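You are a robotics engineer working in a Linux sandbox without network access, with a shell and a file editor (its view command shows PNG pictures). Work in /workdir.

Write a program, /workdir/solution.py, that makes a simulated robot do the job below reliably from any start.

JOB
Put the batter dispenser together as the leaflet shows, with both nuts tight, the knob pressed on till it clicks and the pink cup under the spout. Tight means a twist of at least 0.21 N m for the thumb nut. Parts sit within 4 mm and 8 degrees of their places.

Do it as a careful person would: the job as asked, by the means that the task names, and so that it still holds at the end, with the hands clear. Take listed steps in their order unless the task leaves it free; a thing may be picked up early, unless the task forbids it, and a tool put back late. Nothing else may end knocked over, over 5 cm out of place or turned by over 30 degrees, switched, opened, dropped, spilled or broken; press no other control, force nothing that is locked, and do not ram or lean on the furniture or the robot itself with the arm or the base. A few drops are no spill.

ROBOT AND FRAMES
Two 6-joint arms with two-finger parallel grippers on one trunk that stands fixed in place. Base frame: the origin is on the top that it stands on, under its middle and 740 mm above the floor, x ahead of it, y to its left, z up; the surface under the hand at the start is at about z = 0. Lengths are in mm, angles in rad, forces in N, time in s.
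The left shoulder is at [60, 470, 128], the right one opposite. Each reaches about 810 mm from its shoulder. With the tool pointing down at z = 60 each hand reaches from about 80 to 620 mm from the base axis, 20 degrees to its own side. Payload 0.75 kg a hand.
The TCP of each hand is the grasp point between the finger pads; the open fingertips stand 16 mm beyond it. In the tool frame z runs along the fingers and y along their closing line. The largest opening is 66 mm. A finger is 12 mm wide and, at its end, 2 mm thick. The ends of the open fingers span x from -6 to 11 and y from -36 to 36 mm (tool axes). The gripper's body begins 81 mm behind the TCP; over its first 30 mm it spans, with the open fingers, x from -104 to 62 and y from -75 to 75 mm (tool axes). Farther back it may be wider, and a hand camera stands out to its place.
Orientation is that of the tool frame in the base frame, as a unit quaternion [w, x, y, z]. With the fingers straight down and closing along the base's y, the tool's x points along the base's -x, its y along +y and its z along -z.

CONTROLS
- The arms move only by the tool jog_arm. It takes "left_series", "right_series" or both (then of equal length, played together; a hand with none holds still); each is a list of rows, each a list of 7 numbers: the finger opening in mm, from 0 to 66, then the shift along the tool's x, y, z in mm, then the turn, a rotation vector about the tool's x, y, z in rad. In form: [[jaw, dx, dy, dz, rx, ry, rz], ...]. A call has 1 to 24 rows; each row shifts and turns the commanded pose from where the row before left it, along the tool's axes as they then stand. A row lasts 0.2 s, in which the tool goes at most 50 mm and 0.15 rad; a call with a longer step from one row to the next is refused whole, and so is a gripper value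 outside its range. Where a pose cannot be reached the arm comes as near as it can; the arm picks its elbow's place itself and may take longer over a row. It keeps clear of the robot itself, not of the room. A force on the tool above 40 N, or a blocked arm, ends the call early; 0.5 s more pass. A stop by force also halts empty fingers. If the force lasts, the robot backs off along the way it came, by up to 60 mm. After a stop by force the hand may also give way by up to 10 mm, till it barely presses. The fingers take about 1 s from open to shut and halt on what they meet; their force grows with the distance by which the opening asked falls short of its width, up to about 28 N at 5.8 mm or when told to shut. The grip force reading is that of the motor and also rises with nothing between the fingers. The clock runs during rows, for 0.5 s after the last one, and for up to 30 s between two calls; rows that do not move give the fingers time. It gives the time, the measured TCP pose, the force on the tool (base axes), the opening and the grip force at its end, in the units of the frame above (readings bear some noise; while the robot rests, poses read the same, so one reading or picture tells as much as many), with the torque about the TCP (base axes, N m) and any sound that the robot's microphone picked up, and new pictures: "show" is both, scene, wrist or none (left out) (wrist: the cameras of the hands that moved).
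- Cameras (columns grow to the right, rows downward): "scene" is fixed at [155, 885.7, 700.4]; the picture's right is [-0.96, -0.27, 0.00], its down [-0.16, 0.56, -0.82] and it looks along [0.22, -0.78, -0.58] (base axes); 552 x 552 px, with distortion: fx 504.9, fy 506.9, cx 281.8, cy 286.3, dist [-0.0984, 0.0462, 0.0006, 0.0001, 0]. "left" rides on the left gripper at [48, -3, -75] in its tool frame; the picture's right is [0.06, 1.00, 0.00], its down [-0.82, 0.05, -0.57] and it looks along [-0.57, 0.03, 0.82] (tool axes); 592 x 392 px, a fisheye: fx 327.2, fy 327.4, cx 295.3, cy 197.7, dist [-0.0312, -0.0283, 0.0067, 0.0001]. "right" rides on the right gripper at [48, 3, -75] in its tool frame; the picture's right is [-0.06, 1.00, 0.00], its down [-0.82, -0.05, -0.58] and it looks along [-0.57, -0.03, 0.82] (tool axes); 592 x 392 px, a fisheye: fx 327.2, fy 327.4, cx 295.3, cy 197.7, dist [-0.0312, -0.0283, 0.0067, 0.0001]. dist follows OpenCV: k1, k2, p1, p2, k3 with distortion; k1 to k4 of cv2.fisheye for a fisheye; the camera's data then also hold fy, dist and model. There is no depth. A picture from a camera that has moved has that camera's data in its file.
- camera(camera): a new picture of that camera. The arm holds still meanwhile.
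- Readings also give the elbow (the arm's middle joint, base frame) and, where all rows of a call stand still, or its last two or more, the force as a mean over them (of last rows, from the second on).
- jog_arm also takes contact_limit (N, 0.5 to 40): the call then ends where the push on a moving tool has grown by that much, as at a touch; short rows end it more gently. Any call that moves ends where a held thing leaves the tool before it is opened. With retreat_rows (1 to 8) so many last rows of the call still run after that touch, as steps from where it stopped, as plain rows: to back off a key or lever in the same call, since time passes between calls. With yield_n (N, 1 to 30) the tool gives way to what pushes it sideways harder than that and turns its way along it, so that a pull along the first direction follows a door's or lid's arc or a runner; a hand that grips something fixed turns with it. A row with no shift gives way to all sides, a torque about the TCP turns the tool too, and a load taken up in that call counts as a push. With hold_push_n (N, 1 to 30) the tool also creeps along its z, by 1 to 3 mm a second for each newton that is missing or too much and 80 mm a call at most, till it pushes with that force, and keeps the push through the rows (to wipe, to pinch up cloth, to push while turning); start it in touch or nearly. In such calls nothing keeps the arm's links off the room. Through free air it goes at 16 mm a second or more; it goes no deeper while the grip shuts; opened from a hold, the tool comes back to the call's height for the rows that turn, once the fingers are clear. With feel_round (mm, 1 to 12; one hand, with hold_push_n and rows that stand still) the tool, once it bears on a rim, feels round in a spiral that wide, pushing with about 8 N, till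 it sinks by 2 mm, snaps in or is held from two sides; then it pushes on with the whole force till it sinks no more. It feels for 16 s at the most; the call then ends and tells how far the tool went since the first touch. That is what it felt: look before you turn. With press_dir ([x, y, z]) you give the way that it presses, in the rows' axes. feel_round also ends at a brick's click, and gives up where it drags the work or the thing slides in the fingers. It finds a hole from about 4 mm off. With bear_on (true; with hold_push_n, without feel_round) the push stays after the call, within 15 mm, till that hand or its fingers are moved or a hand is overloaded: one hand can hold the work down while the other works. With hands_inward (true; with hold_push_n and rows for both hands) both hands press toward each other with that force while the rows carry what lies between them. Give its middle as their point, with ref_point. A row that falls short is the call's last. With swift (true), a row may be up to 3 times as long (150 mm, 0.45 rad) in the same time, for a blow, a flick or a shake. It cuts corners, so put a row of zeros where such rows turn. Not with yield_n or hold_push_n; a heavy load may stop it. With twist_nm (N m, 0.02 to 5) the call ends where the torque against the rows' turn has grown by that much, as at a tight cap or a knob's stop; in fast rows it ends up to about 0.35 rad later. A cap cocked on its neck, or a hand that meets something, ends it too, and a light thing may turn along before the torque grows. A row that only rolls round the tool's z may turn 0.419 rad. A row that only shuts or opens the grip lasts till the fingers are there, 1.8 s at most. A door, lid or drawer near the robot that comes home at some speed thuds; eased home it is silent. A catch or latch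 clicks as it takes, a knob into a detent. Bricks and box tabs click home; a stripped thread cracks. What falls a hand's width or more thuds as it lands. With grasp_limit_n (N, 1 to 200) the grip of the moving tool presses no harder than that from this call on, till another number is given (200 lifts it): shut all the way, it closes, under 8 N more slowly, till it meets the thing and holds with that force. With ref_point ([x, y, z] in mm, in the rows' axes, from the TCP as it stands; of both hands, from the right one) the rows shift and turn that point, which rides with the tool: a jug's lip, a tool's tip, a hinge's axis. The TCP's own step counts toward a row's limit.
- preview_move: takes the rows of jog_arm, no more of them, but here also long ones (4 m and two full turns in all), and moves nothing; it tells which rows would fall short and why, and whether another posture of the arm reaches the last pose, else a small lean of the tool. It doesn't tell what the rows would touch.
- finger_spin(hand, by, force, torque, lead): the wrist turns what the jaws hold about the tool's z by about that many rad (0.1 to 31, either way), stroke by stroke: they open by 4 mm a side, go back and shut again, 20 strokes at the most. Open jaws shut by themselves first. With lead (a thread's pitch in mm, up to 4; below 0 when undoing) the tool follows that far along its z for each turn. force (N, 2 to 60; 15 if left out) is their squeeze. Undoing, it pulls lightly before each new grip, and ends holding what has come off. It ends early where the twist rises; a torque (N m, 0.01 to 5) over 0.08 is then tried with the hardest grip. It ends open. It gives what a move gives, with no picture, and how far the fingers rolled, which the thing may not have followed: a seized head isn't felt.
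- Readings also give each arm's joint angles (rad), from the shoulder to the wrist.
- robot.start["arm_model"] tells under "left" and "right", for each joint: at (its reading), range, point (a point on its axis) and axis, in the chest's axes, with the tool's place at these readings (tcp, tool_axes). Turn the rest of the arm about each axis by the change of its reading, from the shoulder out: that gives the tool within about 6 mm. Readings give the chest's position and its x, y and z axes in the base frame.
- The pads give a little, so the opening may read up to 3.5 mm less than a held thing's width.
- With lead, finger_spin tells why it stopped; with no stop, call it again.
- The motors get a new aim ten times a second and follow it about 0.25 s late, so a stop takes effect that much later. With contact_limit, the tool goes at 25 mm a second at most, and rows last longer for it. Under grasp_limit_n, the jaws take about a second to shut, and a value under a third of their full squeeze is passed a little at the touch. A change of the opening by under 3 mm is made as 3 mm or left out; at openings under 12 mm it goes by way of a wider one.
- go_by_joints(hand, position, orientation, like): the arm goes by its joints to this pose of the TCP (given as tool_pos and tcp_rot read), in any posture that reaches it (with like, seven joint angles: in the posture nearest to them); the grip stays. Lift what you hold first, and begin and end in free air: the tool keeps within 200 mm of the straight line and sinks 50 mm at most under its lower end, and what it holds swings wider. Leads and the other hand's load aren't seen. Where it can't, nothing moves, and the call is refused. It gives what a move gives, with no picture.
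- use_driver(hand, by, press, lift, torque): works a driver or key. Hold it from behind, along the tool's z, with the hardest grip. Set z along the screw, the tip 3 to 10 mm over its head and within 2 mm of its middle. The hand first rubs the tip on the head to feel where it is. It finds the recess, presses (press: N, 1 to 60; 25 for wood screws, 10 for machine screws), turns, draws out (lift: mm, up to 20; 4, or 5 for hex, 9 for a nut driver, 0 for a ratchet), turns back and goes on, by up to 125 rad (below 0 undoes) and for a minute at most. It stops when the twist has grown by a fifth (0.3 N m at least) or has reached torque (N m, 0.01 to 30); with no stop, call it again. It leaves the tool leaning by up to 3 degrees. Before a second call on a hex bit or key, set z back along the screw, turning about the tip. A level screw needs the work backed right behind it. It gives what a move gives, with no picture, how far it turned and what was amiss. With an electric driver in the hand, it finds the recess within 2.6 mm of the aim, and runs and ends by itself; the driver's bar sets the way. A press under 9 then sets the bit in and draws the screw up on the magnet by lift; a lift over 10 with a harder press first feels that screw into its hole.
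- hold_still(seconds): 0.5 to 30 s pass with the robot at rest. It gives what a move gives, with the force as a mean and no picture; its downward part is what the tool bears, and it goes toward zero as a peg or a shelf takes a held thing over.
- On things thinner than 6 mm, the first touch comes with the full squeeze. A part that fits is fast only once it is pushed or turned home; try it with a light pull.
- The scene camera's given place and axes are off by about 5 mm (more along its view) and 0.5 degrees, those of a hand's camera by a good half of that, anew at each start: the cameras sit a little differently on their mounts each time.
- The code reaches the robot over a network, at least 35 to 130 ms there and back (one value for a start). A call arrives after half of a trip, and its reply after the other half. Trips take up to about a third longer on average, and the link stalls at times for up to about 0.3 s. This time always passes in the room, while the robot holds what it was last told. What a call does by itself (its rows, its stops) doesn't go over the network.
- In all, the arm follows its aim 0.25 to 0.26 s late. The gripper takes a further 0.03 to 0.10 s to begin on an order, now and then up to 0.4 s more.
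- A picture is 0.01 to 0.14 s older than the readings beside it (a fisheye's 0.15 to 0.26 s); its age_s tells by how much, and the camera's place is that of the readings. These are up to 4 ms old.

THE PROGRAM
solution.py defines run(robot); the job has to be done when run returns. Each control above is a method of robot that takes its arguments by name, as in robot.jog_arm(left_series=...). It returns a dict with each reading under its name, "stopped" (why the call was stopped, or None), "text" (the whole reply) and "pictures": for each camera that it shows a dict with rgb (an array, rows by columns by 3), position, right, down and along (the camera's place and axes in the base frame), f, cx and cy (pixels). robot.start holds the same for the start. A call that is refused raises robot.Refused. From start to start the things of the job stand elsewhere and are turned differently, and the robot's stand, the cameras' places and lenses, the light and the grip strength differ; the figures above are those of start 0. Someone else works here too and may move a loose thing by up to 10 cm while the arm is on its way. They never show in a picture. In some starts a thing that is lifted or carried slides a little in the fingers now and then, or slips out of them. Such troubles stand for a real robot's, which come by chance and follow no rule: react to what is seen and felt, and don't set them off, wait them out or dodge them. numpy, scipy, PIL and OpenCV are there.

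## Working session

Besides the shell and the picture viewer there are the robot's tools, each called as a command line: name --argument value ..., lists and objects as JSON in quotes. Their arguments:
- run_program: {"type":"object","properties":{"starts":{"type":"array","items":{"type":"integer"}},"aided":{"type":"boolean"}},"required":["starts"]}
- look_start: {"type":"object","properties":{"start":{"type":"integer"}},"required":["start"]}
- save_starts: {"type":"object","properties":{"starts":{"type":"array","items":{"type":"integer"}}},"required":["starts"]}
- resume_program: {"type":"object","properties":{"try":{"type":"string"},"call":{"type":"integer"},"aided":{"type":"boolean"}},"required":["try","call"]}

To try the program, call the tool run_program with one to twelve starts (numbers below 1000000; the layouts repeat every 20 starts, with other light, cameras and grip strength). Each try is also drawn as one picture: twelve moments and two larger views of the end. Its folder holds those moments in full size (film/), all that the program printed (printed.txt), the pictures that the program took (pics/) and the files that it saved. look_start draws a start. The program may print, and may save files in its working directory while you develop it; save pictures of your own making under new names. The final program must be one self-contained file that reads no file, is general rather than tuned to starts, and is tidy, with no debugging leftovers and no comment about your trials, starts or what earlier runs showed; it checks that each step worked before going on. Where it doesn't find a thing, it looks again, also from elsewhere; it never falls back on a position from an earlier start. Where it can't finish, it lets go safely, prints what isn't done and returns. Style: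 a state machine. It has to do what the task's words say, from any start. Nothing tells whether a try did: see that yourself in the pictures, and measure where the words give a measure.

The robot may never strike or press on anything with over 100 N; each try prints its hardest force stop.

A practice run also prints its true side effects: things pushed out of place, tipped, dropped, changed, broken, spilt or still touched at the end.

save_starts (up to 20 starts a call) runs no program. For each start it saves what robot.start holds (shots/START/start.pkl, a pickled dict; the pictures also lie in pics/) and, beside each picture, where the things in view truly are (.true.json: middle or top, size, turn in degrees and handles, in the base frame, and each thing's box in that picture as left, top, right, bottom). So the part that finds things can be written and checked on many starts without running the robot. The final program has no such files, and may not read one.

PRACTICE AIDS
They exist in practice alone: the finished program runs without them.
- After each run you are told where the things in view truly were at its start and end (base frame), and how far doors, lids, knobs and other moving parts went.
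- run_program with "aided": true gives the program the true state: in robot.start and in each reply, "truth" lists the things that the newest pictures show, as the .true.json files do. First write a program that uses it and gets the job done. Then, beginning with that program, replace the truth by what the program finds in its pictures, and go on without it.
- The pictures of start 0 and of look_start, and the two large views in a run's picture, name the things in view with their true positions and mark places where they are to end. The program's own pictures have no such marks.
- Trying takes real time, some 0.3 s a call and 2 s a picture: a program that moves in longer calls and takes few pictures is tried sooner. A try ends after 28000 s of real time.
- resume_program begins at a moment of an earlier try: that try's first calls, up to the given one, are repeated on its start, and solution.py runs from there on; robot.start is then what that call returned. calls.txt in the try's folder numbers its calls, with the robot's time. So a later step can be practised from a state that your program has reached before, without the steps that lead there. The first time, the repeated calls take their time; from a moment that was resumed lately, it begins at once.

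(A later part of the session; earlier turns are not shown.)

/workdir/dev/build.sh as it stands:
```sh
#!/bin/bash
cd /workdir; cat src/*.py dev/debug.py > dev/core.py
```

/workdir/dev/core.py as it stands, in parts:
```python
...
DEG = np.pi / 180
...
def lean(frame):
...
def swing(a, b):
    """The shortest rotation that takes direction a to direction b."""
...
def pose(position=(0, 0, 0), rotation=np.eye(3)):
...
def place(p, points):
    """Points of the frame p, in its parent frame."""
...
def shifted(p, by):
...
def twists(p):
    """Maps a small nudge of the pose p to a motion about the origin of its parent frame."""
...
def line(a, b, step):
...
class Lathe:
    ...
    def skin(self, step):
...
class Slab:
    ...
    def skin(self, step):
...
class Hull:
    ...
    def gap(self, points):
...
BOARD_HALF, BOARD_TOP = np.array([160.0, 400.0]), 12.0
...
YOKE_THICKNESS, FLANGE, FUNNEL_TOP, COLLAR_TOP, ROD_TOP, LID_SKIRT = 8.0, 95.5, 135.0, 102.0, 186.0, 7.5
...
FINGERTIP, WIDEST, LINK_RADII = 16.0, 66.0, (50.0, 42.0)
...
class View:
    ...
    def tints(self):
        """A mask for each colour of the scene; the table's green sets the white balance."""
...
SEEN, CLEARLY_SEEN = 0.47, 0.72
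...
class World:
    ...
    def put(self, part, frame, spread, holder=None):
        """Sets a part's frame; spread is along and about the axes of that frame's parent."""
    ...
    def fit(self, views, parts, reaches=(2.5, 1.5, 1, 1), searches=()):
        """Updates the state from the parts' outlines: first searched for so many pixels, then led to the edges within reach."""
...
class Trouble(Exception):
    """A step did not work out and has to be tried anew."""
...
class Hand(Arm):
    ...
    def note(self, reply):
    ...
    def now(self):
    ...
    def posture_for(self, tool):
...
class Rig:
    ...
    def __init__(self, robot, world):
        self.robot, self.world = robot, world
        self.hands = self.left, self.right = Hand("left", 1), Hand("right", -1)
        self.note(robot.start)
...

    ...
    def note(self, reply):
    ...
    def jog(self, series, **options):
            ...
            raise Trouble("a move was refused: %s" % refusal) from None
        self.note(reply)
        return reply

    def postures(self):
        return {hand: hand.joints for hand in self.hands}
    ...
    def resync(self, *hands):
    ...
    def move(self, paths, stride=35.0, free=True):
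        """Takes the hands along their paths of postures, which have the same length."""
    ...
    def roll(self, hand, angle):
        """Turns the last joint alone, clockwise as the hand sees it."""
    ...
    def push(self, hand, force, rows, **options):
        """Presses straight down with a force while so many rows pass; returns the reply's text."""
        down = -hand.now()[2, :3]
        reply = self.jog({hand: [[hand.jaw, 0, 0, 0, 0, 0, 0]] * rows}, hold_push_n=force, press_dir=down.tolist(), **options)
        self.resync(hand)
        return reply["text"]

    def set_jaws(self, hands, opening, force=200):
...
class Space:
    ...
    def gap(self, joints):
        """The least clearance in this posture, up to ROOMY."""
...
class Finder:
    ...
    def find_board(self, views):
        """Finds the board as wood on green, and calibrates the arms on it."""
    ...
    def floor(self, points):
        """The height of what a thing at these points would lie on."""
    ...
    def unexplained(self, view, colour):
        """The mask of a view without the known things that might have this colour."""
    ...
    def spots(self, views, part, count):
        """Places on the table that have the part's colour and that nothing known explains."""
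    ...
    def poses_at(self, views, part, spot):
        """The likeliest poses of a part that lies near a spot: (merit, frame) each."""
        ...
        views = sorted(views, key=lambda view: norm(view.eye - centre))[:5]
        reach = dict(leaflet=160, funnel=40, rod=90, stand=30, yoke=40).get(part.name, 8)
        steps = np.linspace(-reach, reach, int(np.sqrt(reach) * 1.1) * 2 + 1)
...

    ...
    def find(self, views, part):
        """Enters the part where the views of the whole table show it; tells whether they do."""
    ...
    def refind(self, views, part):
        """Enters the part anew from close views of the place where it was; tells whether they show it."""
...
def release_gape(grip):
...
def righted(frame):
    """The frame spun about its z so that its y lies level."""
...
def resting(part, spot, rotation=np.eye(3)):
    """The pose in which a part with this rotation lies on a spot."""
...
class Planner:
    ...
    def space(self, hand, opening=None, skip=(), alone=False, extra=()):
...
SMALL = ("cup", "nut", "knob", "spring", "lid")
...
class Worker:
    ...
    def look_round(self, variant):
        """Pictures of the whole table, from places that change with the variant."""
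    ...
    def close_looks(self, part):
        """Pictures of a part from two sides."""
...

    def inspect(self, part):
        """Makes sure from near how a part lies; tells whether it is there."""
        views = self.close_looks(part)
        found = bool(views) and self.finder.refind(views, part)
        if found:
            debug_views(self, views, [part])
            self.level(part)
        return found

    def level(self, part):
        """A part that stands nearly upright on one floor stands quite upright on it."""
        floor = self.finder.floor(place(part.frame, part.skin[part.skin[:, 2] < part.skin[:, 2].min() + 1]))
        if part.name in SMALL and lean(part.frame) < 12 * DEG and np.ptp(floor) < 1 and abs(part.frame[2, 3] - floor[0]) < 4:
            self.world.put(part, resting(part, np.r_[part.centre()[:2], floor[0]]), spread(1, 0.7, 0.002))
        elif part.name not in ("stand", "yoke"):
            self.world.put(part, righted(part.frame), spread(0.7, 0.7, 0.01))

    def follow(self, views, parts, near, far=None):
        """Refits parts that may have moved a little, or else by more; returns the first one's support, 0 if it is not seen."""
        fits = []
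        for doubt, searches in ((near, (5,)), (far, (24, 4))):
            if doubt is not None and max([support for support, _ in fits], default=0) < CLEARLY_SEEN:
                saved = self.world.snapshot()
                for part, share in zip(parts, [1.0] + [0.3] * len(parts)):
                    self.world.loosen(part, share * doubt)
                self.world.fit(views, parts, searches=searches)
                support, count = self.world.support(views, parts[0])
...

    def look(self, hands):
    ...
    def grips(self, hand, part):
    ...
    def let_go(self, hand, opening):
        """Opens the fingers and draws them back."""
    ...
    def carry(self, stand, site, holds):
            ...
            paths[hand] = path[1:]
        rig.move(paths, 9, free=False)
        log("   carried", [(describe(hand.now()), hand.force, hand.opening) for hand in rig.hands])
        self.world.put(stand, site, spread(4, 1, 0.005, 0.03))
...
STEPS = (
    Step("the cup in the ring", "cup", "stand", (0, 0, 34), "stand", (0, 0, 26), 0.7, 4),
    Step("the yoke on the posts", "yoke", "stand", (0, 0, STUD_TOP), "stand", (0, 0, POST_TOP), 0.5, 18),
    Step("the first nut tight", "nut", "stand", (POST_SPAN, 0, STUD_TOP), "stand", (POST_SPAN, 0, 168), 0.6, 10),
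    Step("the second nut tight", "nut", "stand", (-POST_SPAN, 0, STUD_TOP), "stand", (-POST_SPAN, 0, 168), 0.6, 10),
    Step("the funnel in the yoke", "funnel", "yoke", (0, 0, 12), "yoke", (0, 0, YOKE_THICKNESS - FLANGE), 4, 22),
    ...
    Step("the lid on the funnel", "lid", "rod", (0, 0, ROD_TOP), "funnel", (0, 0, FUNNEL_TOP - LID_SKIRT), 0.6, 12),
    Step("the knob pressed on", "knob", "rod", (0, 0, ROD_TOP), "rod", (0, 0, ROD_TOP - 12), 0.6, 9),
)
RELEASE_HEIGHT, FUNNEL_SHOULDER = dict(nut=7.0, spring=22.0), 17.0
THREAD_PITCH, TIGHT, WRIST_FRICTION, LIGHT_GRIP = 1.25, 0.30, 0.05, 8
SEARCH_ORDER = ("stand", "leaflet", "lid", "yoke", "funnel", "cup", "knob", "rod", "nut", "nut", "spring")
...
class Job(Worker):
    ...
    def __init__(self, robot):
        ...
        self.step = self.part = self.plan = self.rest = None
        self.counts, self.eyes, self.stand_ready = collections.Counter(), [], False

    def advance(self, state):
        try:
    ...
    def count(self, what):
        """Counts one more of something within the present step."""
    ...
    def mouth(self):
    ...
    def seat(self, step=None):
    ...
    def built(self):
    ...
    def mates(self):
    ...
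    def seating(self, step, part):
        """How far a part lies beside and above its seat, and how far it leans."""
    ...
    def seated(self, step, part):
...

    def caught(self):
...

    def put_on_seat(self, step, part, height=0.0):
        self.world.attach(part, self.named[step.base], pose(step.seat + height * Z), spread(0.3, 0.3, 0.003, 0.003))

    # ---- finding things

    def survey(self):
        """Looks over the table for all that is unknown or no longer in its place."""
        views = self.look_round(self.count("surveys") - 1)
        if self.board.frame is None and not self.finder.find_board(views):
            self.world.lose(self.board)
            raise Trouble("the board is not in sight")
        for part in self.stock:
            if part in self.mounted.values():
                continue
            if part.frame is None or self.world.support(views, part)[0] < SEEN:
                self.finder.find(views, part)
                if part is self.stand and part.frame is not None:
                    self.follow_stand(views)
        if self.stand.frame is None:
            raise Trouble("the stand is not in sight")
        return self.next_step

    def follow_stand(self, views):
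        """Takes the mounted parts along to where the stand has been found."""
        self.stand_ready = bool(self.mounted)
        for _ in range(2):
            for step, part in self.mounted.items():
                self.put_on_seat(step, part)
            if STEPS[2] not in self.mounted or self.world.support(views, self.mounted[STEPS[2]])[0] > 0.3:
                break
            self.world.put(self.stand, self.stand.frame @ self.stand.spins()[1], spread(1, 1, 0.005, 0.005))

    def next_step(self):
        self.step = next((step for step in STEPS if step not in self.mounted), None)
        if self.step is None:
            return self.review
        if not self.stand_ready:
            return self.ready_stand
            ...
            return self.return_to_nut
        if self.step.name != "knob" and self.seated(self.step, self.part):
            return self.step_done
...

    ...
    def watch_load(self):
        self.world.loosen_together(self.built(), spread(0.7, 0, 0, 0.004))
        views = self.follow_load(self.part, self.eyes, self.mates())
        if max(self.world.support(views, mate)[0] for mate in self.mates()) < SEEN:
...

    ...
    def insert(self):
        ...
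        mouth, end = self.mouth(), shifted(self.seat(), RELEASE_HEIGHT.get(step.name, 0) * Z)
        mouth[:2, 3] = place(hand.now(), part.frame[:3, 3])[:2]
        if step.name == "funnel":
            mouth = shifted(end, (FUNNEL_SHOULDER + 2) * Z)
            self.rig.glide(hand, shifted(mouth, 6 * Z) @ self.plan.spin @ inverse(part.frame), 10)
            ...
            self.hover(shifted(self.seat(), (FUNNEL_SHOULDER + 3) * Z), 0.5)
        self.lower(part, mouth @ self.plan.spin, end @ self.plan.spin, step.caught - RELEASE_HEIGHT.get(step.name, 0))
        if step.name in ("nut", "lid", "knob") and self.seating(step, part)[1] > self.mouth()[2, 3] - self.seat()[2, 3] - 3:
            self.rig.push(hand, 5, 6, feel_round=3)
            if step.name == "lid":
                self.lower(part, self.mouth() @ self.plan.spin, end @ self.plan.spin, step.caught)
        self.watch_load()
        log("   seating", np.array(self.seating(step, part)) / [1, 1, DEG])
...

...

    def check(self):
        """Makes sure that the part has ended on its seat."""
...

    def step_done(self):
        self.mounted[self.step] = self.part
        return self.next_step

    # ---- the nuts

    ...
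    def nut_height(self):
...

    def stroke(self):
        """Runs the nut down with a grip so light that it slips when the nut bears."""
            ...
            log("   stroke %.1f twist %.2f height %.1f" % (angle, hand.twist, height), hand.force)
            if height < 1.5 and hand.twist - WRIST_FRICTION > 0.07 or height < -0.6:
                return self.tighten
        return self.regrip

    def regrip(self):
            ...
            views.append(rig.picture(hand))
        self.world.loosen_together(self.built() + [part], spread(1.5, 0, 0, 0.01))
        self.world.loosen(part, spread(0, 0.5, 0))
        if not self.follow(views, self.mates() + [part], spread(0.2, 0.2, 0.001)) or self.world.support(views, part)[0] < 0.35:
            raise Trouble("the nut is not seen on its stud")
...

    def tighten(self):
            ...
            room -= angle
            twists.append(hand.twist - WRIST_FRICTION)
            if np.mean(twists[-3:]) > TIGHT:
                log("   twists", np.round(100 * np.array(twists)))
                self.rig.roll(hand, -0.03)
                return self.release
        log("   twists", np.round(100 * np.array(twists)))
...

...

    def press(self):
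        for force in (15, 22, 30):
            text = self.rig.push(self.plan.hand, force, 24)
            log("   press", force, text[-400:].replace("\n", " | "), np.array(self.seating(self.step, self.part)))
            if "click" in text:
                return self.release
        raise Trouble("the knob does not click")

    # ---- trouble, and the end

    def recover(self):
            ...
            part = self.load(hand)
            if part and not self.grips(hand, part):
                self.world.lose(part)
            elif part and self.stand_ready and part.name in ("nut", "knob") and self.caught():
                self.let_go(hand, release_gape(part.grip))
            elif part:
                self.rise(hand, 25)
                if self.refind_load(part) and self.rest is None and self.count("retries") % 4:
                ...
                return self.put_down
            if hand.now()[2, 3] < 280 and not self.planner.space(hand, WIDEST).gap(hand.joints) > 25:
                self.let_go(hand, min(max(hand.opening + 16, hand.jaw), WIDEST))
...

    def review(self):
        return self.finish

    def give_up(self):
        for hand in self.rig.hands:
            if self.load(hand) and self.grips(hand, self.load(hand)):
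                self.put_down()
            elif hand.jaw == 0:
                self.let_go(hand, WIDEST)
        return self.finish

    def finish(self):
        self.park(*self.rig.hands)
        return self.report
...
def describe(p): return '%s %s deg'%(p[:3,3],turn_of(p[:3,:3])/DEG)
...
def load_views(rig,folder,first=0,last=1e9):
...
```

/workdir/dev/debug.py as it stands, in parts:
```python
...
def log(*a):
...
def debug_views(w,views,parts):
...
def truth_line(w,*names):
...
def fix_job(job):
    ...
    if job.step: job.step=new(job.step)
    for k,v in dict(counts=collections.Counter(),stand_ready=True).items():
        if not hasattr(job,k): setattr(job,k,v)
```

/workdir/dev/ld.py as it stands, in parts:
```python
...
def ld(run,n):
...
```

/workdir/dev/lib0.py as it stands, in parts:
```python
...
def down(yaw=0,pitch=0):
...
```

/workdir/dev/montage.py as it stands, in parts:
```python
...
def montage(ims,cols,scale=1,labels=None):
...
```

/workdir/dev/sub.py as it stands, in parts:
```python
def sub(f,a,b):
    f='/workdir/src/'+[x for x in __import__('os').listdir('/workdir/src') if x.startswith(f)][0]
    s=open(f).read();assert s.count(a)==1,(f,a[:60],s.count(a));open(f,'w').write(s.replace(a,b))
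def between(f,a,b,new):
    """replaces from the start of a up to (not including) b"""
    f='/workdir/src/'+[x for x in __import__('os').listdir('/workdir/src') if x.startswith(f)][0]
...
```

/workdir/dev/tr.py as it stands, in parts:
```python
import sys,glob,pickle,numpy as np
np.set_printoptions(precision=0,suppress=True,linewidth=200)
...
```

View /workdir/runs/024_start34/film.png

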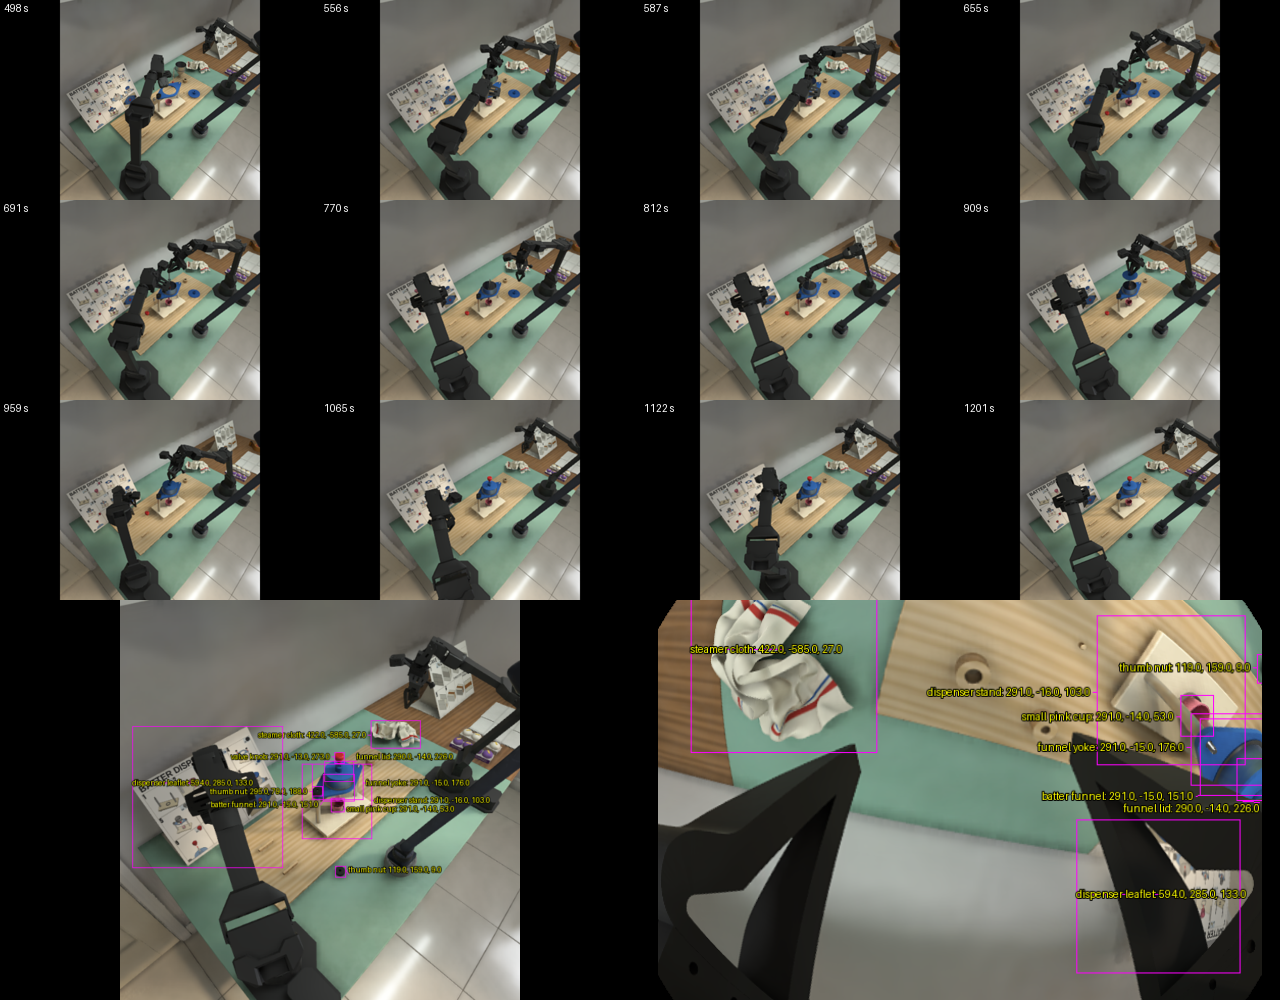

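```bash
cd /workdir
grep -E '^ *(45[6-9]|46[0-7]|51[1-9]|56[0-5]) .*lower' runs/024_start34/log.txt | sed 's/  */ /g'; grep ' press ' runs/024_start34/log.txt | rev | cut -c1-40 | rev; python3 dev/tr.py 024 566 580 knob rod lid | cut -c1-200| head -4;  grep -n "56[5-9]\|^570" runs/024_start34/calls.txt | cut -c1-200
```

```text
 457 142 lower h 62.9 push -0.8 off [0. 0.] [1.9 3.1 0.7]
 458 143 lower h 58.2 push 0.6 off [-0.1 -0.5] [-1.1 -2.3 -1.6]
 459 144 lower h 43.0 push 3.6 off [-1.1 -1.5] [-0.2 -1.7 0.1]
 460 145 lower h 26.5 push 0.4 off [ 0.8 -1.2] [3.4 7.2 2.6]
 461 146 lower h 16.6 push 4.7 off [-1. -2.7] [0.2 0. 2.7]
 462 147 lower h 5.1 push 2.2 off [-1.6 -3.6] [-1.3 -1.9 -0.9]
 463 149 lower h 1.1 push 0.0 off [-1.6 -1.3] [2.3 6.2 2.3]
 464 150 lower h -1.6 push 0.5 off [-1.3 -2.2] [0.6 0.8 1.5]
 465 151 lower h -4.6 push 2.1 off [-1.6 -2.2] [0.7 1.8 2.9]
 511 190 lower h 60.6 push -0.5 off [-0. -0.] [2.7 5.7 2.3]
 512 190 lower h 52.9 push -2.5 off [ 0. -0.6] [-1.7 -2.8 -2.9]
 513 191 lower h 37.3 push -0.0 off [ 1.6 -0.6] [4.3 8.2 4.8]
 514 193 lower h 27.0 push 3.0 off [-0.6 -0.1] [-1.3 -2.5 -0.4]
 515 194 lower h 14.3 push 1.0 off [-0.2 0.1] [-3.2 -6.6 -3.8]
 516 195 lower h 9.6 push 4.3 off [ 0.5 -1.4] [-0.2 -1.7 -1.2]
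 517 196 lower h 6.3 push 5.3 off [ 0.5 -2.6] [-0.8 3.8 5.3]
 518 198 lower h 5.9 push 7.7 off [ 0.6 -1.6] [0.3 2. 3.4]
 560 238 lower h 13.3 push -0.0 off [0. 0.] [-2. 6.8 -3.2]
 561 239 lower h 11.7 push 0.9 off [ 0.1 -0.7] [0.6 1.1 3.7]
 562 241 lower h 11.6 push 3.3 off [ 0.1 -0.9] [ 0.1 -1.1 8.2]
 563 242 lower h 11.5 push 6.2 off [-0.1 -0.6] [ 2.8 -5.1 13.6]
 564 244 lower h 11.6 push 9.3 off [-0.3 0.3] [-1.3 0.7 9.8]
566 l [1154.  412.  852.  -61. 1465.    3.] rod [291. -16. 177.] -65 t0 [ 84. 270.] | lid [290. -15. 226.] -119 t0 [211. 241.] | knob [291. -15. 275.] 172 t2 [262. 288.]
567 r [1464. -211. 1731. -589. 1104.  899.] rod [291. -16. 177.] -65 t0 [ 84. 270.] | lid [290. -15. 226.] -119 t0 [211. 241.] | knob [291. -15. 275.] 172 t2 [262. 288.]
578 l [  508.  -609.  1914.   -18.  1822. -1083.] rod [291. -14. 177.] -65 t1 [ 84. 270.] | lid [290. -14. 226.] -120 t0 [211. 241.] | knob [291. -13. 273.] 172 t1 [261. 286.]
580 l [1167.  -42. 1457.   23. 1742.  630.] rod [291. -14. 177.] -65 t1 [ 84. 270.] | lid [290. -14. 226.] -120 t0 [211. 241.] | knob [291. -13. 273.] 172 t1 [261. 286.]
304:304 566.5 s jog_arm
305:305 568.1 s jog_arm
306:306 569.7 s jog_arm
565:565 1027.9 s jog_arm
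566:566 1028.0 s camera
567:567 1028.1 s camera
568:568 1033.8 s jog_arm
569:569 1039.2 s jog_arm
570:570 1044.6 s jog_armbash: rev: command not found
bash: rev: command not found
```

```bash
cd /workdir; cat > /tmp/a.py <<'EOF'
exec(open('/workdir/dev/ld.py').read())
j=ld('024','0574_survey');V=load_views(j.rig,'/workdir/runs/024_start34',574,602)
print(len(V),describe(j.stand.frame))
sup=lambda:print([(p.name,round(float(j.world.support(V,p)[0]),2)) for p in j.world.parts])
sup()
print([round(float(j.world.support([v],j.stand)[0]),2) for v in V])
j.world.fit(V,[j.board]);sup()
j.world.loosen_together(j.built(),spread(1.5,0,0,.01))
j.world.fit(V,[j.board]+j.built());sup();print(describe(j.stand.frame))
print([round(float(j.world.support([v],j.stand)[0]),2) for v in V])
for p in j.built(): j.world.lose(p)
print(j.finder.find(V,j.stand))
EOF
OMP_NUM_THREADS=1 python3 /tmp/a.py
```

```text
12 [290.8 -18.9  12.8] [ 0.4 -1.2 87.7] deg
[('board', 0.86), ('stand', 0.37), ('leaflet', 0.84), ('lid', 0.45), ('yoke', 0.6), ('funnel', 0.73), ('cup', 0.32), ('knob', 0.12), ('rod', 0.56), ('nut', 0.59), ('nut', 0.75), ('spring', 0.0)]
[0.5, 0.42, 0.24, 0.28, 0.25, 0.75, 0.38, 0.22, 0.29, 0.47, 0.23, 0.32]
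[('board', 0.87), ('stand', 0.4), ('leaflet', 0.84), ('lid', 0.46), ('yoke', 0.65), ('funnel', 0.74), ('cup', 0.31), ('knob', 0.17), ('rod', 0.44), ('nut', 0.6), ('nut', 0.77), ('spring', 0.0)]
[('board', 0.88), ('stand', 0.71), ('leaflet', 0.84), ('lid', 0.82), ('yoke', 0.85), ('funnel', 0.78), ('cup', 0.33), ('knob', 0.2), ('rod', 0.25), ('nut', 0.73), ('nut', 0.75), ('spring', 0.0)]
[292.1 -17.5  13.1] [ 0.6 -1.2 87.4] deg
[0.79, 0.6, 0.88, 0.73, 0.92, 0.83, 0.72, 0.59, 0.79, 0.7, 0.47, 0.7]
False
```

```bash
cd /workdir; cat dev/fnd.py dev/rp.py; cat >> /tmp/a.py <<'EOF'
f=j.finder
for t,s in f.spots(V,j.stand,3):
    print(t,s,[(round(m,2),fr[:3,3]) for m,fr in f.poses_at(V,j.stand,s)])
from montage import montage
cv2.imwrite('/workdir/view/a.jpg',montage([np.where((v.tints['pale']*f.unexplained(v,'pale'))[...,None]>0,(0,0,255),v.rgb[...,::-1]).astype(np.uint8)[::-1,::-1] for v in V],4,0.7))
EOF
OMP_NUM_THREADS=1 python3 /tmp/a.py | tail -4
```

```text
from sim import *
import core
def one(d,verbose=False):
    n=int(d.split('start')[-1]);T=truth_of(n)
    w=Worker(Fake(0));V=load_views(w.rig,d,0,30);F=Finder(w.world,w.board);t=time.time()
    ok=F.find_board(V);b=[t for t in T if 'board' in t['name']][0]
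    s='%d board %s %.2f %s %.1fs'%(n,ok,w.world.support(V,w.board)[0],(w.board.frame[:3,3]-b['centre'])[:2],time.time()-t)
    E=[]
    for nm in 'stand leaflet lid yoke funnel cup knob rod nut nut spring'.split():
        t=time.time();p=Part(nm)
        if not F.find(V,p): s+='\n   %s NOT FOUND'%nm;continue
        c=place(p.frame,p.middle)-(w.board.frame[:3,3]-b['centre'])*[1,1,0];tr=min([t for t in T if NAMES[t['name']]==nm],key=lambda t:norm(c-t['centre']))
        e=norm(c-tr['centre']);tl=angle_between(p.frame[:3,2],Z)/DEG
        tr['n']=tr.get('n',0)+1;E.append((nm,c-tr['centre'],tl-tr['tilt'],w.world.support(V,p)[0]))
        if verbose or nm!='leaflet' and (e>7 or abs(tl-tr['tilt'])>20) or nm=='leaflet' and norm(c-tr['centre']-[50,0,-36])>14: s+='\n   %s err %s tilt %.0f/%.0f sup %.2f %.1fs'%(nm,c-tr['centre'],tl,tr['tilt'],w.world.support(V,p)[0],time.time()-t)
    return s,E
if __name__=='__main__':
    from multiprocessing import Pool
    ds=[d for d in sorted(glob.glob('../runs/01[01]_start*')) if len(sys.argv)<2 or d.split('start')[-1] in sys.argv[1:]]
    if len(ds)==1: print(one(ds[0],True)[0])
    else:
        A=[]
        for s,E in Pool(2).imap(one,ds): print(s,flush=True);A+=E
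        for nm in COLOURS:
            e=np.array([np.r_[a[1],a[2],a[3]*100] for a in A if a[0]==nm]);print(nm,np.median(e,0),e.std(0),e[:,4].min().round())
from sim import *
import core
def state(run,name):
    d=glob.glob('/workdir/runs/%s*'%run)[0];job,st,n=pickle.load(open(glob.glob(d+'/states/'+name+'*')[0],'rb'))
    for p in job.stock+[job.board]:
        q=Part(p.name);p.grip,p.solids,p.skin=q.grip,q.solids,q.skin
    return job,d
def sig(job,v,part):
    M=job.world.motions(v,part);M[:,job.world.slots[part]]=0;c=place(part.pose_at(v.joints),part.middle);J=M[:3]-skew(c)@M[3:]
    return np.sqrt(np.diag(J@job.world.covariance@J.T))
def clean():
    import shutil;shutil.rmtree('dbg',ignore_errors=True);open('log.txt','w').close()
def show(cols=5,sc=.9):
    from montage import montage
    fs=sorted(glob.glob('dbg/*.jpg'))[:20];cv2.imwrite('/workdir/view/a.jpg',montage([cv2.imread(f) for f in fs],min(cols,len(fs)),sc))
[0.79, 0.6, 0.88, 0.73, 0.92, 0.83, 0.72, 0.59, 0.79, 0.7, 0.47, 0.7]
False
0.3811023834343193 [260.  48.   0.] [(np.float64(0.11), array([247.3,  46.9,   5.2])), (np.float64(0.11), array([248.6,  41.3,  -0.4])), (np.float64(0.11), array([248.3,  40.4,   1.2])), (np.float64(0.09), array([252.2,  75.9,  11.8])), (np.float64(0.1), array([250.,  43.,   2.]))]
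0.2856750187031381 [260. -96.   0.] [(np.float64(0.09), array([ 245.3, -110.2,    3.7])), (np.float64(0.09), array([ 244.6, -109.8,    2.1])), (np.float64(0.09), array([ 243.5, -115.4,    6.2])), (np.float64(0.07), array([ 241.1, -107.2,   -1.9])), (np.float64(0.08), array([ 245., -111.,    2.]))]
```

View /workdir/view/a.jpg

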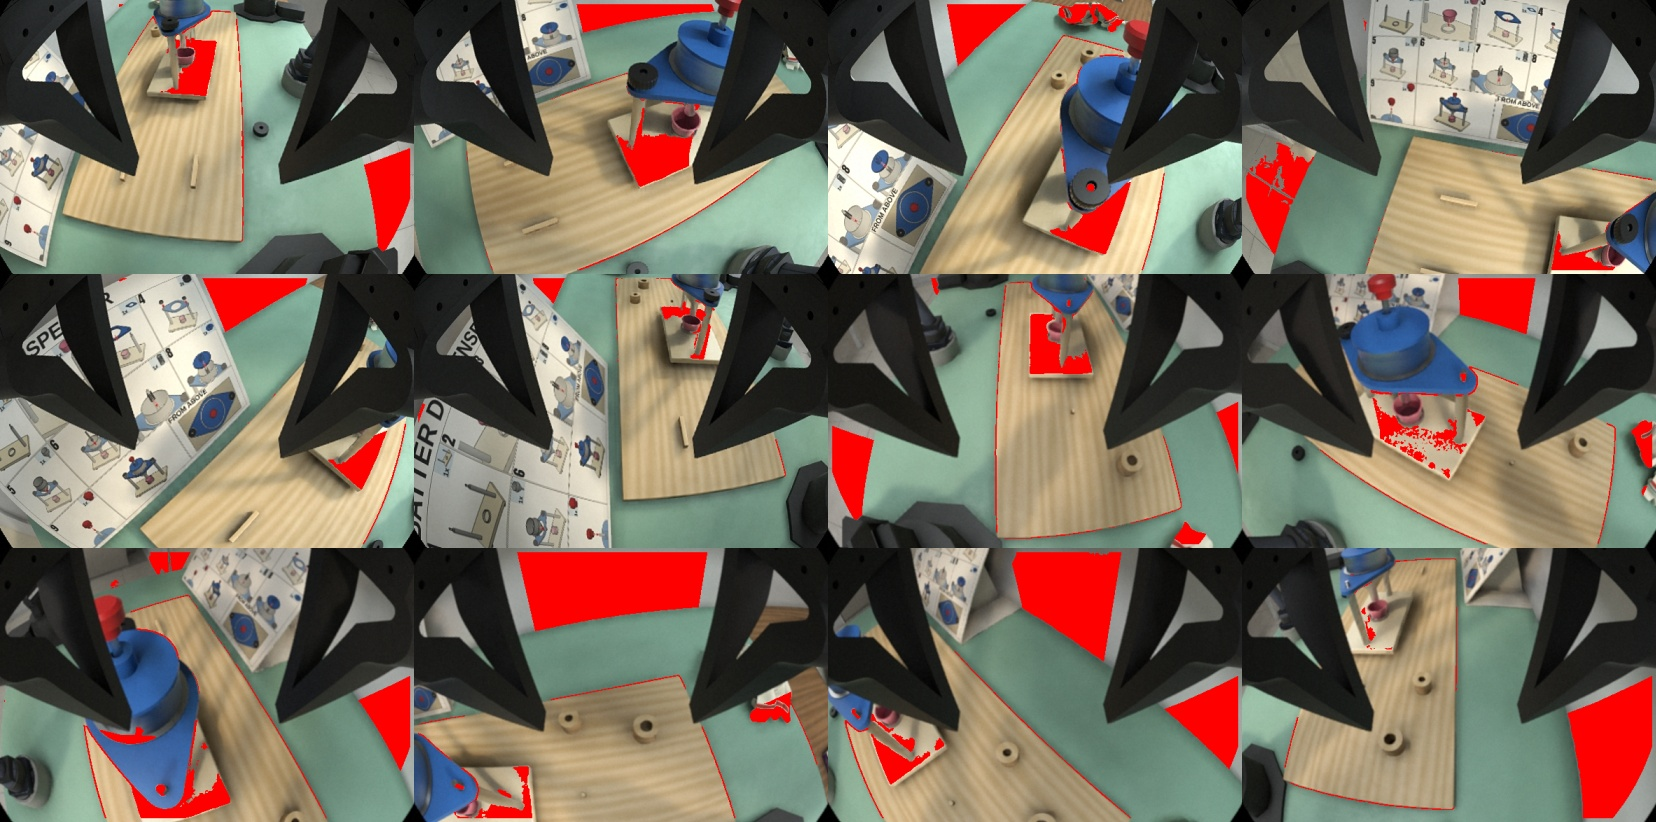

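```bash
cd /workdir; cat > /tmp/e.py <<'EOF'
import sys;sys.path.insert(0,'/workdir/dev')
from sub import *
sub('78',"rod=90, stand=30,","rod=90, stand=75,")
sub('70','''        self.robot, self.world = robot, world
''','''        self.robot, self.world, self.clicks = robot, world, 0
''')
sub('70','''        self.note(reply)
        return reply
''','''        self.note(reply)
        self.clicks += any(line.startswith("heard") and ("snap" in line or "click" in line) for line in reply["text"].splitlines())
        return reply
''')
sub('70','''so many rows pass; returns the reply's text."""''','''so many rows pass."""''')
sub('70','''        reply = self.jog({hand: [[hand.jaw, 0, 0, 0, 0, 0, 0]] * rows}, hold_push_n=force, press_dir=down.tolist(), **options)
        self.resync(hand)
        return reply["text"]
''','''        self.jog({hand: [[hand.jaw, 0, 0, 0, 0, 0, 0]] * rows}, hold_push_n=force, press_dir=down.tolist(), **options)
        self.resync(hand)
''')
between('86',"    def inspect(self, part):","    def follow(self",'''    def inspect(self, part):
        """Makes sure from near how a part lies; tells whether it is there."""
        views = self.close_looks(part)
        found = bool(views) and self.finder.refind(views, part)
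        if found:
            self.level(part)
            self.world.fit(views, [part])
            debug_views(self, views, [part])
        return found

    def level(self, part):
        """A part that stands nearly upright on one floor stands quite upright on it."""
        foot = place(part.frame, part.skin[part.skin[:, 2] < part.skin[:, 2].min() + 1])
        if part.name == "stand":
            if lean(part.frame) < 2 * DEG:
                flat = pose(np.r_[part.frame[:2, 3], BOARD_TOP], swing(part.frame[:3, 2], Z) @ part.frame[:3, :3])
                self.world.put(part, flat, spread(2, 0.2, 0.0007, 0.01))
        elif part.name in SMALL and lean(part.frame) < 12 * DEG and abs(self.finder.floor(foot) - part.frame[2, 3]).max() < 4:
            self.world.put(part, resting(part, np.r_[part.centre()[:2], self.finder.floor(foot).max()]), spread(1, 0.5, 0.002))
        elif part.name != "yoke":
            self.world.put(part, righted(part.frame), spread(1, 1, 0.01))

''')
sub('86','''                for part, share in zip(parts, [1.0] + [0.3] * len(parts)):
                    self.world.loosen(part, share * doubt)
''','''                self.world.loosen(parts[0], doubt)
''')
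sub('86','''"""Refits parts that may have moved a little, or else by more; returns the first one's support, 0 if it is not seen."""''','''"""Refits parts of which the first may have moved a little, or else by more; returns its support, 0 if it is not seen."""''')
sub('86','''        rig.move(paths, 9, free=False)
''','''        heights = {hand: hand.now()[2, 3] for hand in rig.hands}
        try:
            rig.move(paths, 9, free=False)
        except Trouble:
            rig.move({hand: [hand.posture_for(shifted(hand.now(), (heights[hand] - hand.now()[2, 3]) * Z))] for hand in rig.hands}, 8, False)
            raise
''')
sub('90','(0, 0, ROD_TOP - 12), 0.6, 9)','(0, 0, ROD_TOP - 10), 0.6, 6)')
sub('90','THREAD_PITCH, TIGHT, WRIST_FRICTION, LIGHT_GRIP = 1.25, 0.30, 0.05, 8','THREAD_PITCH, LIGHT_GRIP, TIGHT, TWIST_AIM = 1.25, 8, 0.21, 0.31')
sub('90','''collections.Counter(), [], False
''','''collections.Counter(), [], False
        self.idle_twists = {hand: [0.05] for hand in self.rig.hands}
''')
between('90',"    def survey(self):","    def next_step",'''    def survey(self):
        """Looks over the table for all that is unknown or no longer in its place."""
        views = self.look_round(self.count("surveys") - 1)
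        if self.board.frame is None and not self.finder.find_board(views):
            self.world.lose(self.board)
            raise Trouble("the board is not in sight")
        if self.stand.frame is not None:
            self.shake_assembly(3)
        if self.stand.frame is None or not self.follow(views, self.built() + [self.board], spread(0, 0, 0), spread(6, 0, 0, 0.05)):
            self.find_assembly(views)
        for part in self.stock:
            if part not in self.built() and (part.frame is None or self.world.support(views, part)[0] < SEEN):
                self.finder.find(views, part)
        return self.next_step

    def find_assembly(self, views):
        """Finds the stand anew, and the mounted parts with it."""
        for part in self.built():
            self.world.lose(part)
        if not self.finder.find(views, self.stand):
            raise Trouble("the stand is not in sight")
        self.level(self.stand)
        self.stand_ready = self.stand_ready and bool(self.mounted)
        for _ in range(2):
            for step, part in self.mounted.items():
                self.put_on_seat(step, part)
            self.world.fit(views, self.built())
            if STEPS[2] not in self.mounted or self.world.support(views, self.mounted[STEPS[2]])[0] > 0.35:
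                break
            self.world.put(self.stand, self.stand.frame @ self.stand.spins()[1], spread(1, 0.2, 0.001, 0.005))

''')
sub('90','''    # ---- finding things
''','''    def shake_assembly(self, slide):
        """Allows for a slide of the stand, and for the play of the parts on it."""
        self.world.loosen_together(self.built(), spread(slide, 0, 0, slide / 150))
        for part in self.mounted.values():
            self.world.loosen(part, spread(0.5, 0.05, 0.005) if part.name == "rod" else spread(0.1, 0.03, 0))

    # ---- finding things
''')
sub('90',"        self.world.loosen_together(self.built(), spread(0.7, 0, 0, 0.004))\n","        self.shake_assembly(0.7)\n")
sub('90',"step.caught - RELEASE_HEIGHT.get(step.name, 0))\n","guided)\n")
sub('90',"end @ self.plan.spin, step.caught)\n","end @ self.plan.spin, guided)\n")
sub('90',"        mouth[:2, 3] = place(hand.now(), part.frame[:3, 3])[:2]\n","        mouth[:2, 3] = place(hand.now(), part.frame[:3, 3])[:2]\n        guided = 0 if step.name == \"spring\" else step.caught - RELEASE_HEIGHT.get(step.name, 0)\n")
between('90',"    def check(self):","    def step_done",'''    def seen_on_seat(self, views, step, part, others):
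        self.put_on_seat(step, part)
        near = spread(1.5, 0.3, 0.015) if part.name == "rod" else spread(0.5, 0.3, 0.003, 0.003)
        seen = self.follow(views, [part] + others, near, spread(4, 5, 0.1, 0.05))
        log("check", part.name, round(seen, 2), np.array(self.seating(step, part)) / [1, 1, DEG])
        return seen and self.seated(step, part)

    def check(self):
        """Makes sure that the part has ended on its seat."""
        step, part, views = self.step, self.part, self.look(self.eyes)
        self.shake_assembly(1.5)
        truth_line(self, part.name, "stand")
        if not self.seen_on_seat(views, step, part, self.mates()):
            raise Trouble("the %s is not seen on its seat" % part.name)
        return self.step_done

''')
sub('90','''        self.mounted[self.step] = self.part
''','''        self.mounted[self.step] = self.part
        if self.part.name != "rod":
            self.put_on_seat(self.step, self.part)
''')
sub('90',"pose(step.seat + height * Z), spread(0.3, 0.3, 0.003, 0.003))","pose(step.seat + height * Z), spread(0.4, 0.25, 0.002, 0.003))")
sub('90','''            if height < 1.5 and hand.twist - WRIST_FRICTION > 0.07 or height < -0.6:
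                return self.tighten
''','''            if height > 1.5:
                self.idle_twists[hand].append(hand.twist)
            elif self.twist(hand) > 0.08 or height < -0.6:
                return self.tighten
''')
sub('90','''    def stroke(self):''','''    def twist(self, hand):
        """The twist on the nut: the reading, less what the wrist needs to turn freely."""
        return hand.twist - max(np.median(self.idle_twists[hand]), 0.03)

    def stroke(self):''')
sub('90','''            twists.append(hand.twist - WRIST_FRICTION)
            if np.mean(twists[-3:]) > TIGHT:
                log("   twists", np.round(100 * np.array(twists)))
                self.rig.roll(hand, -0.03)
''','''            twists.append(self.twist(hand))
            if np.mean(twists[-3:]) > TWIST_AIM or np.mean(twists[-15:]) > 1.2 * TIGHT:
                log("   twists", np.round(100 * np.array(twists)))
''')
sub('90','''        self.world.loosen_together(self.built() + [part], spread(1.5, 0, 0, 0.01))
        self.world.loosen(part, spread(0, 0.5, 0))
        if not self.follow(views, self.mates() + [part], spread(0.2, 0.2, 0.001)) or''','''        height = self.nut_height()
        self.shake_assembly(1.5)
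        self.put_on_seat(self.step, part, height)
        if not self.follow(views, self.mates() + [part], spread(0, 0, 0)) or''')
between('90',"    def press(self):","    # ---- trouble",'''    def press(self):
        for force in (18, 24, 30, 30):
            if self.rig.clicks == self.clicks_before:
                self.rig.push(self.plan.hand, force, 24)
                log("   press", force, self.rig.clicks, np.array(self.seating(self.step, self.part)))
        if self.rig.clicks == self.clicks_before:
            raise Trouble("the knob does not click")
        return self.release

''')
sub('90','''        self.mounted[self.step] = self.part
''','''        self.mounted[self.step], self.clicks_before = self.part, self.rig.clicks
''')
sub('90','''        self.idle_twists = {hand: [0.05] for hand in self.rig.hands}
''','''        self.idle_twists, self.clicks_before = {hand: [0.05] for hand in self.rig.hands}, 0
''')
sub('90','''        if self.step.name != "knob" and self.seated(self.step, self.part):''','''        if self.seated(self.step, self.part) and (self.step.name != "knob" or self.rig.clicks > self.clicks_before):''')
sub('90','''            if part and not self.grips(hand, part):
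                self.world.lose(part)
            elif part and self.stand_ready and part.name in ("nut", "knob") and self.caught():
                self.let_go(hand, release_gape(part.grip))
            elif part:
''','''            if part and not self.grips(hand, part):
                self.world.lose(part)
            elif part and not (self.stand_ready and part.name in ("nut", "knob") and self.caught()):
''')
sub('90','''            if hand.now()[2, 3] < 280 and not self.planner.space(hand, WIDEST).gap(hand.joints) > 25:''','''            if hand.jaw < WIDEST or self.planner.space(hand, WIDEST).gap(hand.joints) < 15:''')
between('90',"    def review(self):","    def give_up",'''    def review(self):
        """Looks whether the parts that lie loose in the dispenser are still in place."""
        if self.count("reviews") < 3:
            for step in (STEPS[0], STEPS[7]):
                part = self.mounted[step]
                views = self.close_looks(part)
                self.shake_assembly(1.5)
                if views and not self.seen_on_seat(views, step, part, [self.named[step.base]]):
                    del self.mounted[step]
                    return self.next_step
        return self.finish

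''')
EOF
python3 /tmp/e.py; sed -i "s/for k,v in dict(counts=collections.Counter(),stand_ready=True).items():/job.rig.clicks=getattr(job.rig,'clicks',0)\n    for k,v in dict(counts=collections.Counter(),stand_ready=True,clicks_before=0,idle_twists={h:[0.05] for h in job.rig.hands}).items():/" dev/debug.py; dev/build.sh; OMP_NUM_THREADS=1 python3 /tmp/a.py | tail -4 | cut -c1-200; cd dev; time OMP_NUM_THREADS=1 python3 fnd.py
```

```text
      stand bonus 0.02 support 0.39 3973 [291.7 -19.3 103.3] tilt 1
True
0.34931229517559875 [260.  56.   0.] [(np.float64(0.31), array([290.8, -17.5,  17.1])), (np.float64(0.33), array([291.9, -19.8,  12.3])), (np.float64(0.24), array([290.5, -21.4,  23.2])), (np.float64(
0.24134983550103326 [260. -96.   0.] [(np.float64(0.29), array([290.8, -19.6,  17.1])), (np.float64(0.26), array([291.7, -17.7,  15.8])), (np.float64(0.27), array([289.1, -17.7,  14. ])), (np.float64(
20 board True 0.76 [1.5 0.2] 1.3s
21 board True 0.74 [-1.2  0.8] 1.3s
   stand err [0.3 0.3 7. ] tilt 4/4 sup 0.81 8.5s
22 board True 0.74 [ 0.6 -0.5] 1.2s
23 board True 0.75 [ 0.6 -1.5] 1.2s
24 board True 0.68 [ 1.7 -2.6] 1.2s
25 board True 0.82 [2.3 2.3] 1.3s
26 board True 0.77 [ 0.3 -0.6] 1.3s
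27 board True 0.73 [-3.8  0.8] 1.3s
   knob err [ 3.9  1.  -6.2] tilt 41/180 sup 0.66 1.5s
28 board True 0.75 [ 5.8 -3.5] 1.3s
   spring err [-2.4  3.5 -2.3] tilt 108/0 sup 0.59 1.2s
29 board True 0.79 [1.3 0.7] 1.3s
30 board True 0.76 [6.6 2.1] 1.3s
31 board True 0.76 [-1.  -0.2] 1.4s
33 board True 0.75 [2.7 0.3] 1.3s
   nut err [ 0.6  5.9 -8.4] tilt 1/90 sup 0.49 1.3s
36 board True 0.77 [ 0.  -2.1] 1.3s
37 board True 0.69 [ 3.7 -2.1] 1.3s
leaflet [ 48.5   0.3 -38.4  29.4  92.2] [1.7 1.6 1.2 0.5 5.3] 78.0
stand [-0.   0.2  5.6  0.  80.8] [0.6 0.7 0.5 0.3 2.8] 73.0
yoke [ 0.   0.9 -0.5  0.3 83.3] [1.3 0.5 0.4 0.1 5.3] 67.0
lid [-1.1 -0.2 -0.8  0.4 83.3] [1.7 0.6 0.7 0.2 3.6] 74.0
funnel [-0.2 -0.6  1.1  0.3 72.2] [1.6 1.  0.6 0.2 4.7] 58.0
rod [ 0.1 -0.1  1.8  0.4 79.7] [0.9 0.7 0.3 0.1 4.7] 71.0
knob [ 0.2  0.5 -0.5  1.2 79.6] [ 1.2  0.8  1.6 35.   5.6] 66.0
cup [-0.3  0.5 -0.3  0.4 68.5] [1.  0.7 0.5 0.5 7.9] 57.0
nut [ 0.2  0.5 -1.3  3.1 82.4] [ 1.   1.2  1.5 16.8  8.9] 49.0
spring [ 0.1 -0.3  0.5  1.5 80.3] [ 1.   1.1  1.  26.5  6.6] 59.0
real	3m52.118s
user	7m16.862s
sys	0m3.691s
```

run_program --starts '[55,43,45]' --aided true

```text
start 55: the program ran to its end; ended at 814 s after 448 calls; force stops 0; side effects: none; picture: runs/025_start55/film.png
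truly, at the start (base frame, mm): dispenser stand middle [223.0, -9.0, 103.0], turned 134.0 degrees; small pink cup middle [246.0, -208.0, 27.0], turned 59.0 degrees; funnel yoke middle [301.0, 263.0, 28.0], turned 0.0 degrees; batter funnel middle [354.0, -384.0, 80.0], turned -177.0 degrees; valve rod middle [416.0, -207.0, 105.0], turned -90.0 degrees; valve spring middle [394.0, -105.0, 26.0], turned 43.0 degrees; funnel lid middle [228.0, -340.0, 27.0], turned 8.0 degrees; thumb nut middle [118.0, 199.0, 9.0], turned 12.0 degrees; thumb nut middle [352.0, 172.0, 21.0], turned -169.0 degrees; valve knob middle [386.0, 102.0, 25.0], turned 93.0 degrees; dispenser board middle [316.0, -22.0, 20.0], turned -90.0 degrees; dispenser leaflet middle [588.0, 278.0, 133.0], turned -90.0 degrees
truly, at the end (base frame, mm): dispenser stand middle [220.0, -11.0, 103.0], turned 133.0 degrees; small pink cup middle [221.0, -9.0, 53.0], turned 88.0 degrees; funnel yoke middle [221.0, -11.0, 176.0], turned -47.0 degrees; batter funnel middle [355.0, -384.0, 80.0], turned -177.0 degrees; valve rod middle [416.0, -207.0, 105.0], turned -90.0 degrees; valve spring middle [394.0, -105.0, 26.0], turned 43.0 degrees; funnel lid middle [229.0, -340.0, 27.0], turned 8.0 degrees; thumb nut middle [177.0, 11.0, 188.0], turned -113.0 degrees; thumb nut middle [155.0, 59.0, 188.0], turned 137.0 degrees; valve knob middle [386.0, 102.0, 25.0], turned 93.0 degrees; steamer cloth middle [423.0, -585.0, 27.0], its own corners [[345.0, -532.0, 3.0], [312.0, -637.0, 2.0], [456.0, -656.0, 0.0], [450.0, -447.0, 47.0]], 25% lying open; dispenser leaflet middle [588.0, 278.0, 133.0], turned -90.0 degrees
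Trouble in regrip: the nut is not seen on its stud
Trouble in approach: the nut has slipped
Trouble in next_step: the nut is not in sight
Trouble in next_step: the nut is not in sight
Trouble in next_step: the nut is not in sight
Trouble in next_step: the nut is not in sight

start 43: the program ran to its end; ended at 1041 s after 571 calls; force stops 0; side effects: none; picture: runs/025_start43/film.png
truly, at the start (base frame, mm): dispenser stand middle [381.0, 67.0, 103.0], turned -18.0 degrees; small pink cup middle [392.0, -125.0, 27.0], turned 101.0 degrees; funnel yoke middle [351.0, 313.0, 28.0], turned 0.0 degrees; batter funnel middle [508.0, -285.0, 80.0], turned -105.0 degrees; valve rod middle [466.0, -157.0, 105.0], turned -90.0 degrees; valve spring middle [325.0, -186.0, 26.0], turned -38.0 degrees; funnel lid middle [239.0, -280.0, 27.0], turned -175.0 degrees; thumb nut middle [196.0, 218.0, 14.0], turned 70.0 degrees; thumb nut middle [345.0, 202.0, 21.0], turned 46.0 degrees; valve knob middle [468.0, 203.0, 25.0], turned -109.0 degrees; dispenser board middle [366.0, 28.0, 20.0], turned -90.0 degrees; dispenser leaflet middle [645.0, 324.0, 133.0], turned -89.0 degrees
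truly, at the end (base frame, mm): dispenser stand middle [286.0, 22.0, 103.0], turned -99.0 degrees; small pink cup middle [285.0, 23.0, 53.0], turned 136.0 degrees; funnel yoke middle [286.0, 22.0, 176.0], turned -99.0 degrees; batter funnel middle [508.0, -285.0, 80.0], turned -105.0 degrees; valve rod middle [466.0, -157.0, 105.0], turned -90.0 degrees; valve spring middle [325.0, -186.0, 26.0], turned -38.0 degrees; funnel lid middle [239.0, -280.0, 27.0], turned -175.0 degrees; thumb nut middle [270.0, -72.0, 192.0], turned 153.0 degrees; thumb nut middle [301.0, 116.0, 188.0], turned -125.0 degrees; valve knob middle [468.0, 203.0, 25.0], turned -109.0 degrees; steamer cloth middle [472.0, -535.0, 27.0], its own corners [[395.0, -482.0, 3.0], [361.0, -587.0, 2.0], [506.0, -607.0, 0.0], [500.0, -397.0, 47.0]], 25% lying open; dispenser leaflet middle [645.0, 324.0, 133.0], turned -89.0 degrees
Trouble in insert: the cup has slipped
Trouble in insert: the cup has slipped
Trouble in regrip: the nut is not seen on its stud
Trouble in next_step: the nut is not in sight
Trouble in next_step: the nut is not in sight
Trouble in next_step: the nut is not in sight

start 45: the program ran to its end; ended at 1361 s after 705 calls; force stops 0; side effects: none; picture: runs/025_start45/film.png
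truly, at the start (base frame, mm): dispenser stand middle [281.0, -22.0, 103.0], turned -90.0 degrees; small pink cup middle [125.0, -137.0, 22.0], turned 85.0 degrees; funnel yoke middle [301.0, 263.0, 28.0], turned 0.0 degrees; batter funnel middle [312.0, -357.0, 80.0], turned -180.0 degrees; valve rod middle [416.0, -207.0, 105.0], turned -90.0 degrees; valve spring middle [376.0, -137.0, 26.0], turned 73.0 degrees; funnel lid middle [150.0, -262.0, 26.0], turned 22.0 degrees; thumb nut middle [144.0, 69.0, 11.0], turned 102.0 degrees; thumb nut middle [413.0, 28.0, 21.0], turned -93.0 degrees; valve knob middle [456.0, 83.0, 25.0], turned 18.0 degrees; dispenser board middle [316.0, -22.0, 20.0], turned -90.0 degrees; dispenser leaflet middle [599.0, 275.0, 133.0], turned -90.0 degrees
truly, at the end (base frame, mm): dispenser stand middle [283.0, -22.0, 103.0], turned -89.0 degrees; small pink cup middle [283.0, -20.0, 53.0], turned -114.0 degrees; funnel yoke middle [283.0, -22.0, 176.0], turned -89.0 degrees; batter funnel middle [283.0, -22.0, 151.0], turned -132.0 degrees; valve rod middle [283.0, -22.0, 177.0], turned -69.0 degrees; valve spring middle [283.0, -22.0, 201.0], turned 21.0 degrees; funnel lid middle [149.0, -262.0, 26.0], turned 22.0 degrees; thumb nut middle [285.0, -117.0, 188.0], turned 147.0 degrees; thumb nut middle [282.0, 73.0, 188.0], turned -161.0 degrees; valve knob middle [456.0, 84.0, 25.0], turned 18.0 degrees; dispenser board middle [316.0, -21.0, 20.0], turned -90.0 degrees; steamer cloth middle [423.0, -585.0, 27.0], its own corners [[345.0, -532.0, 3.0], [312.0, -637.0, 2.0], [456.0, -656.0, 0.0], [450.0, -447.0, 47.0]], 25% lying open
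Trouble in approach: the stand is not where it was
Trouble in check: the rod is not seen on its seat
Trouble in choose_grasp: there is no way to take the lid
Trouble in choose_grasp: there is no way to take the lid
Trouble in choose_grasp: there is no way to take the lid
Trouble in choose_grasp: there is no way to take the lid
```

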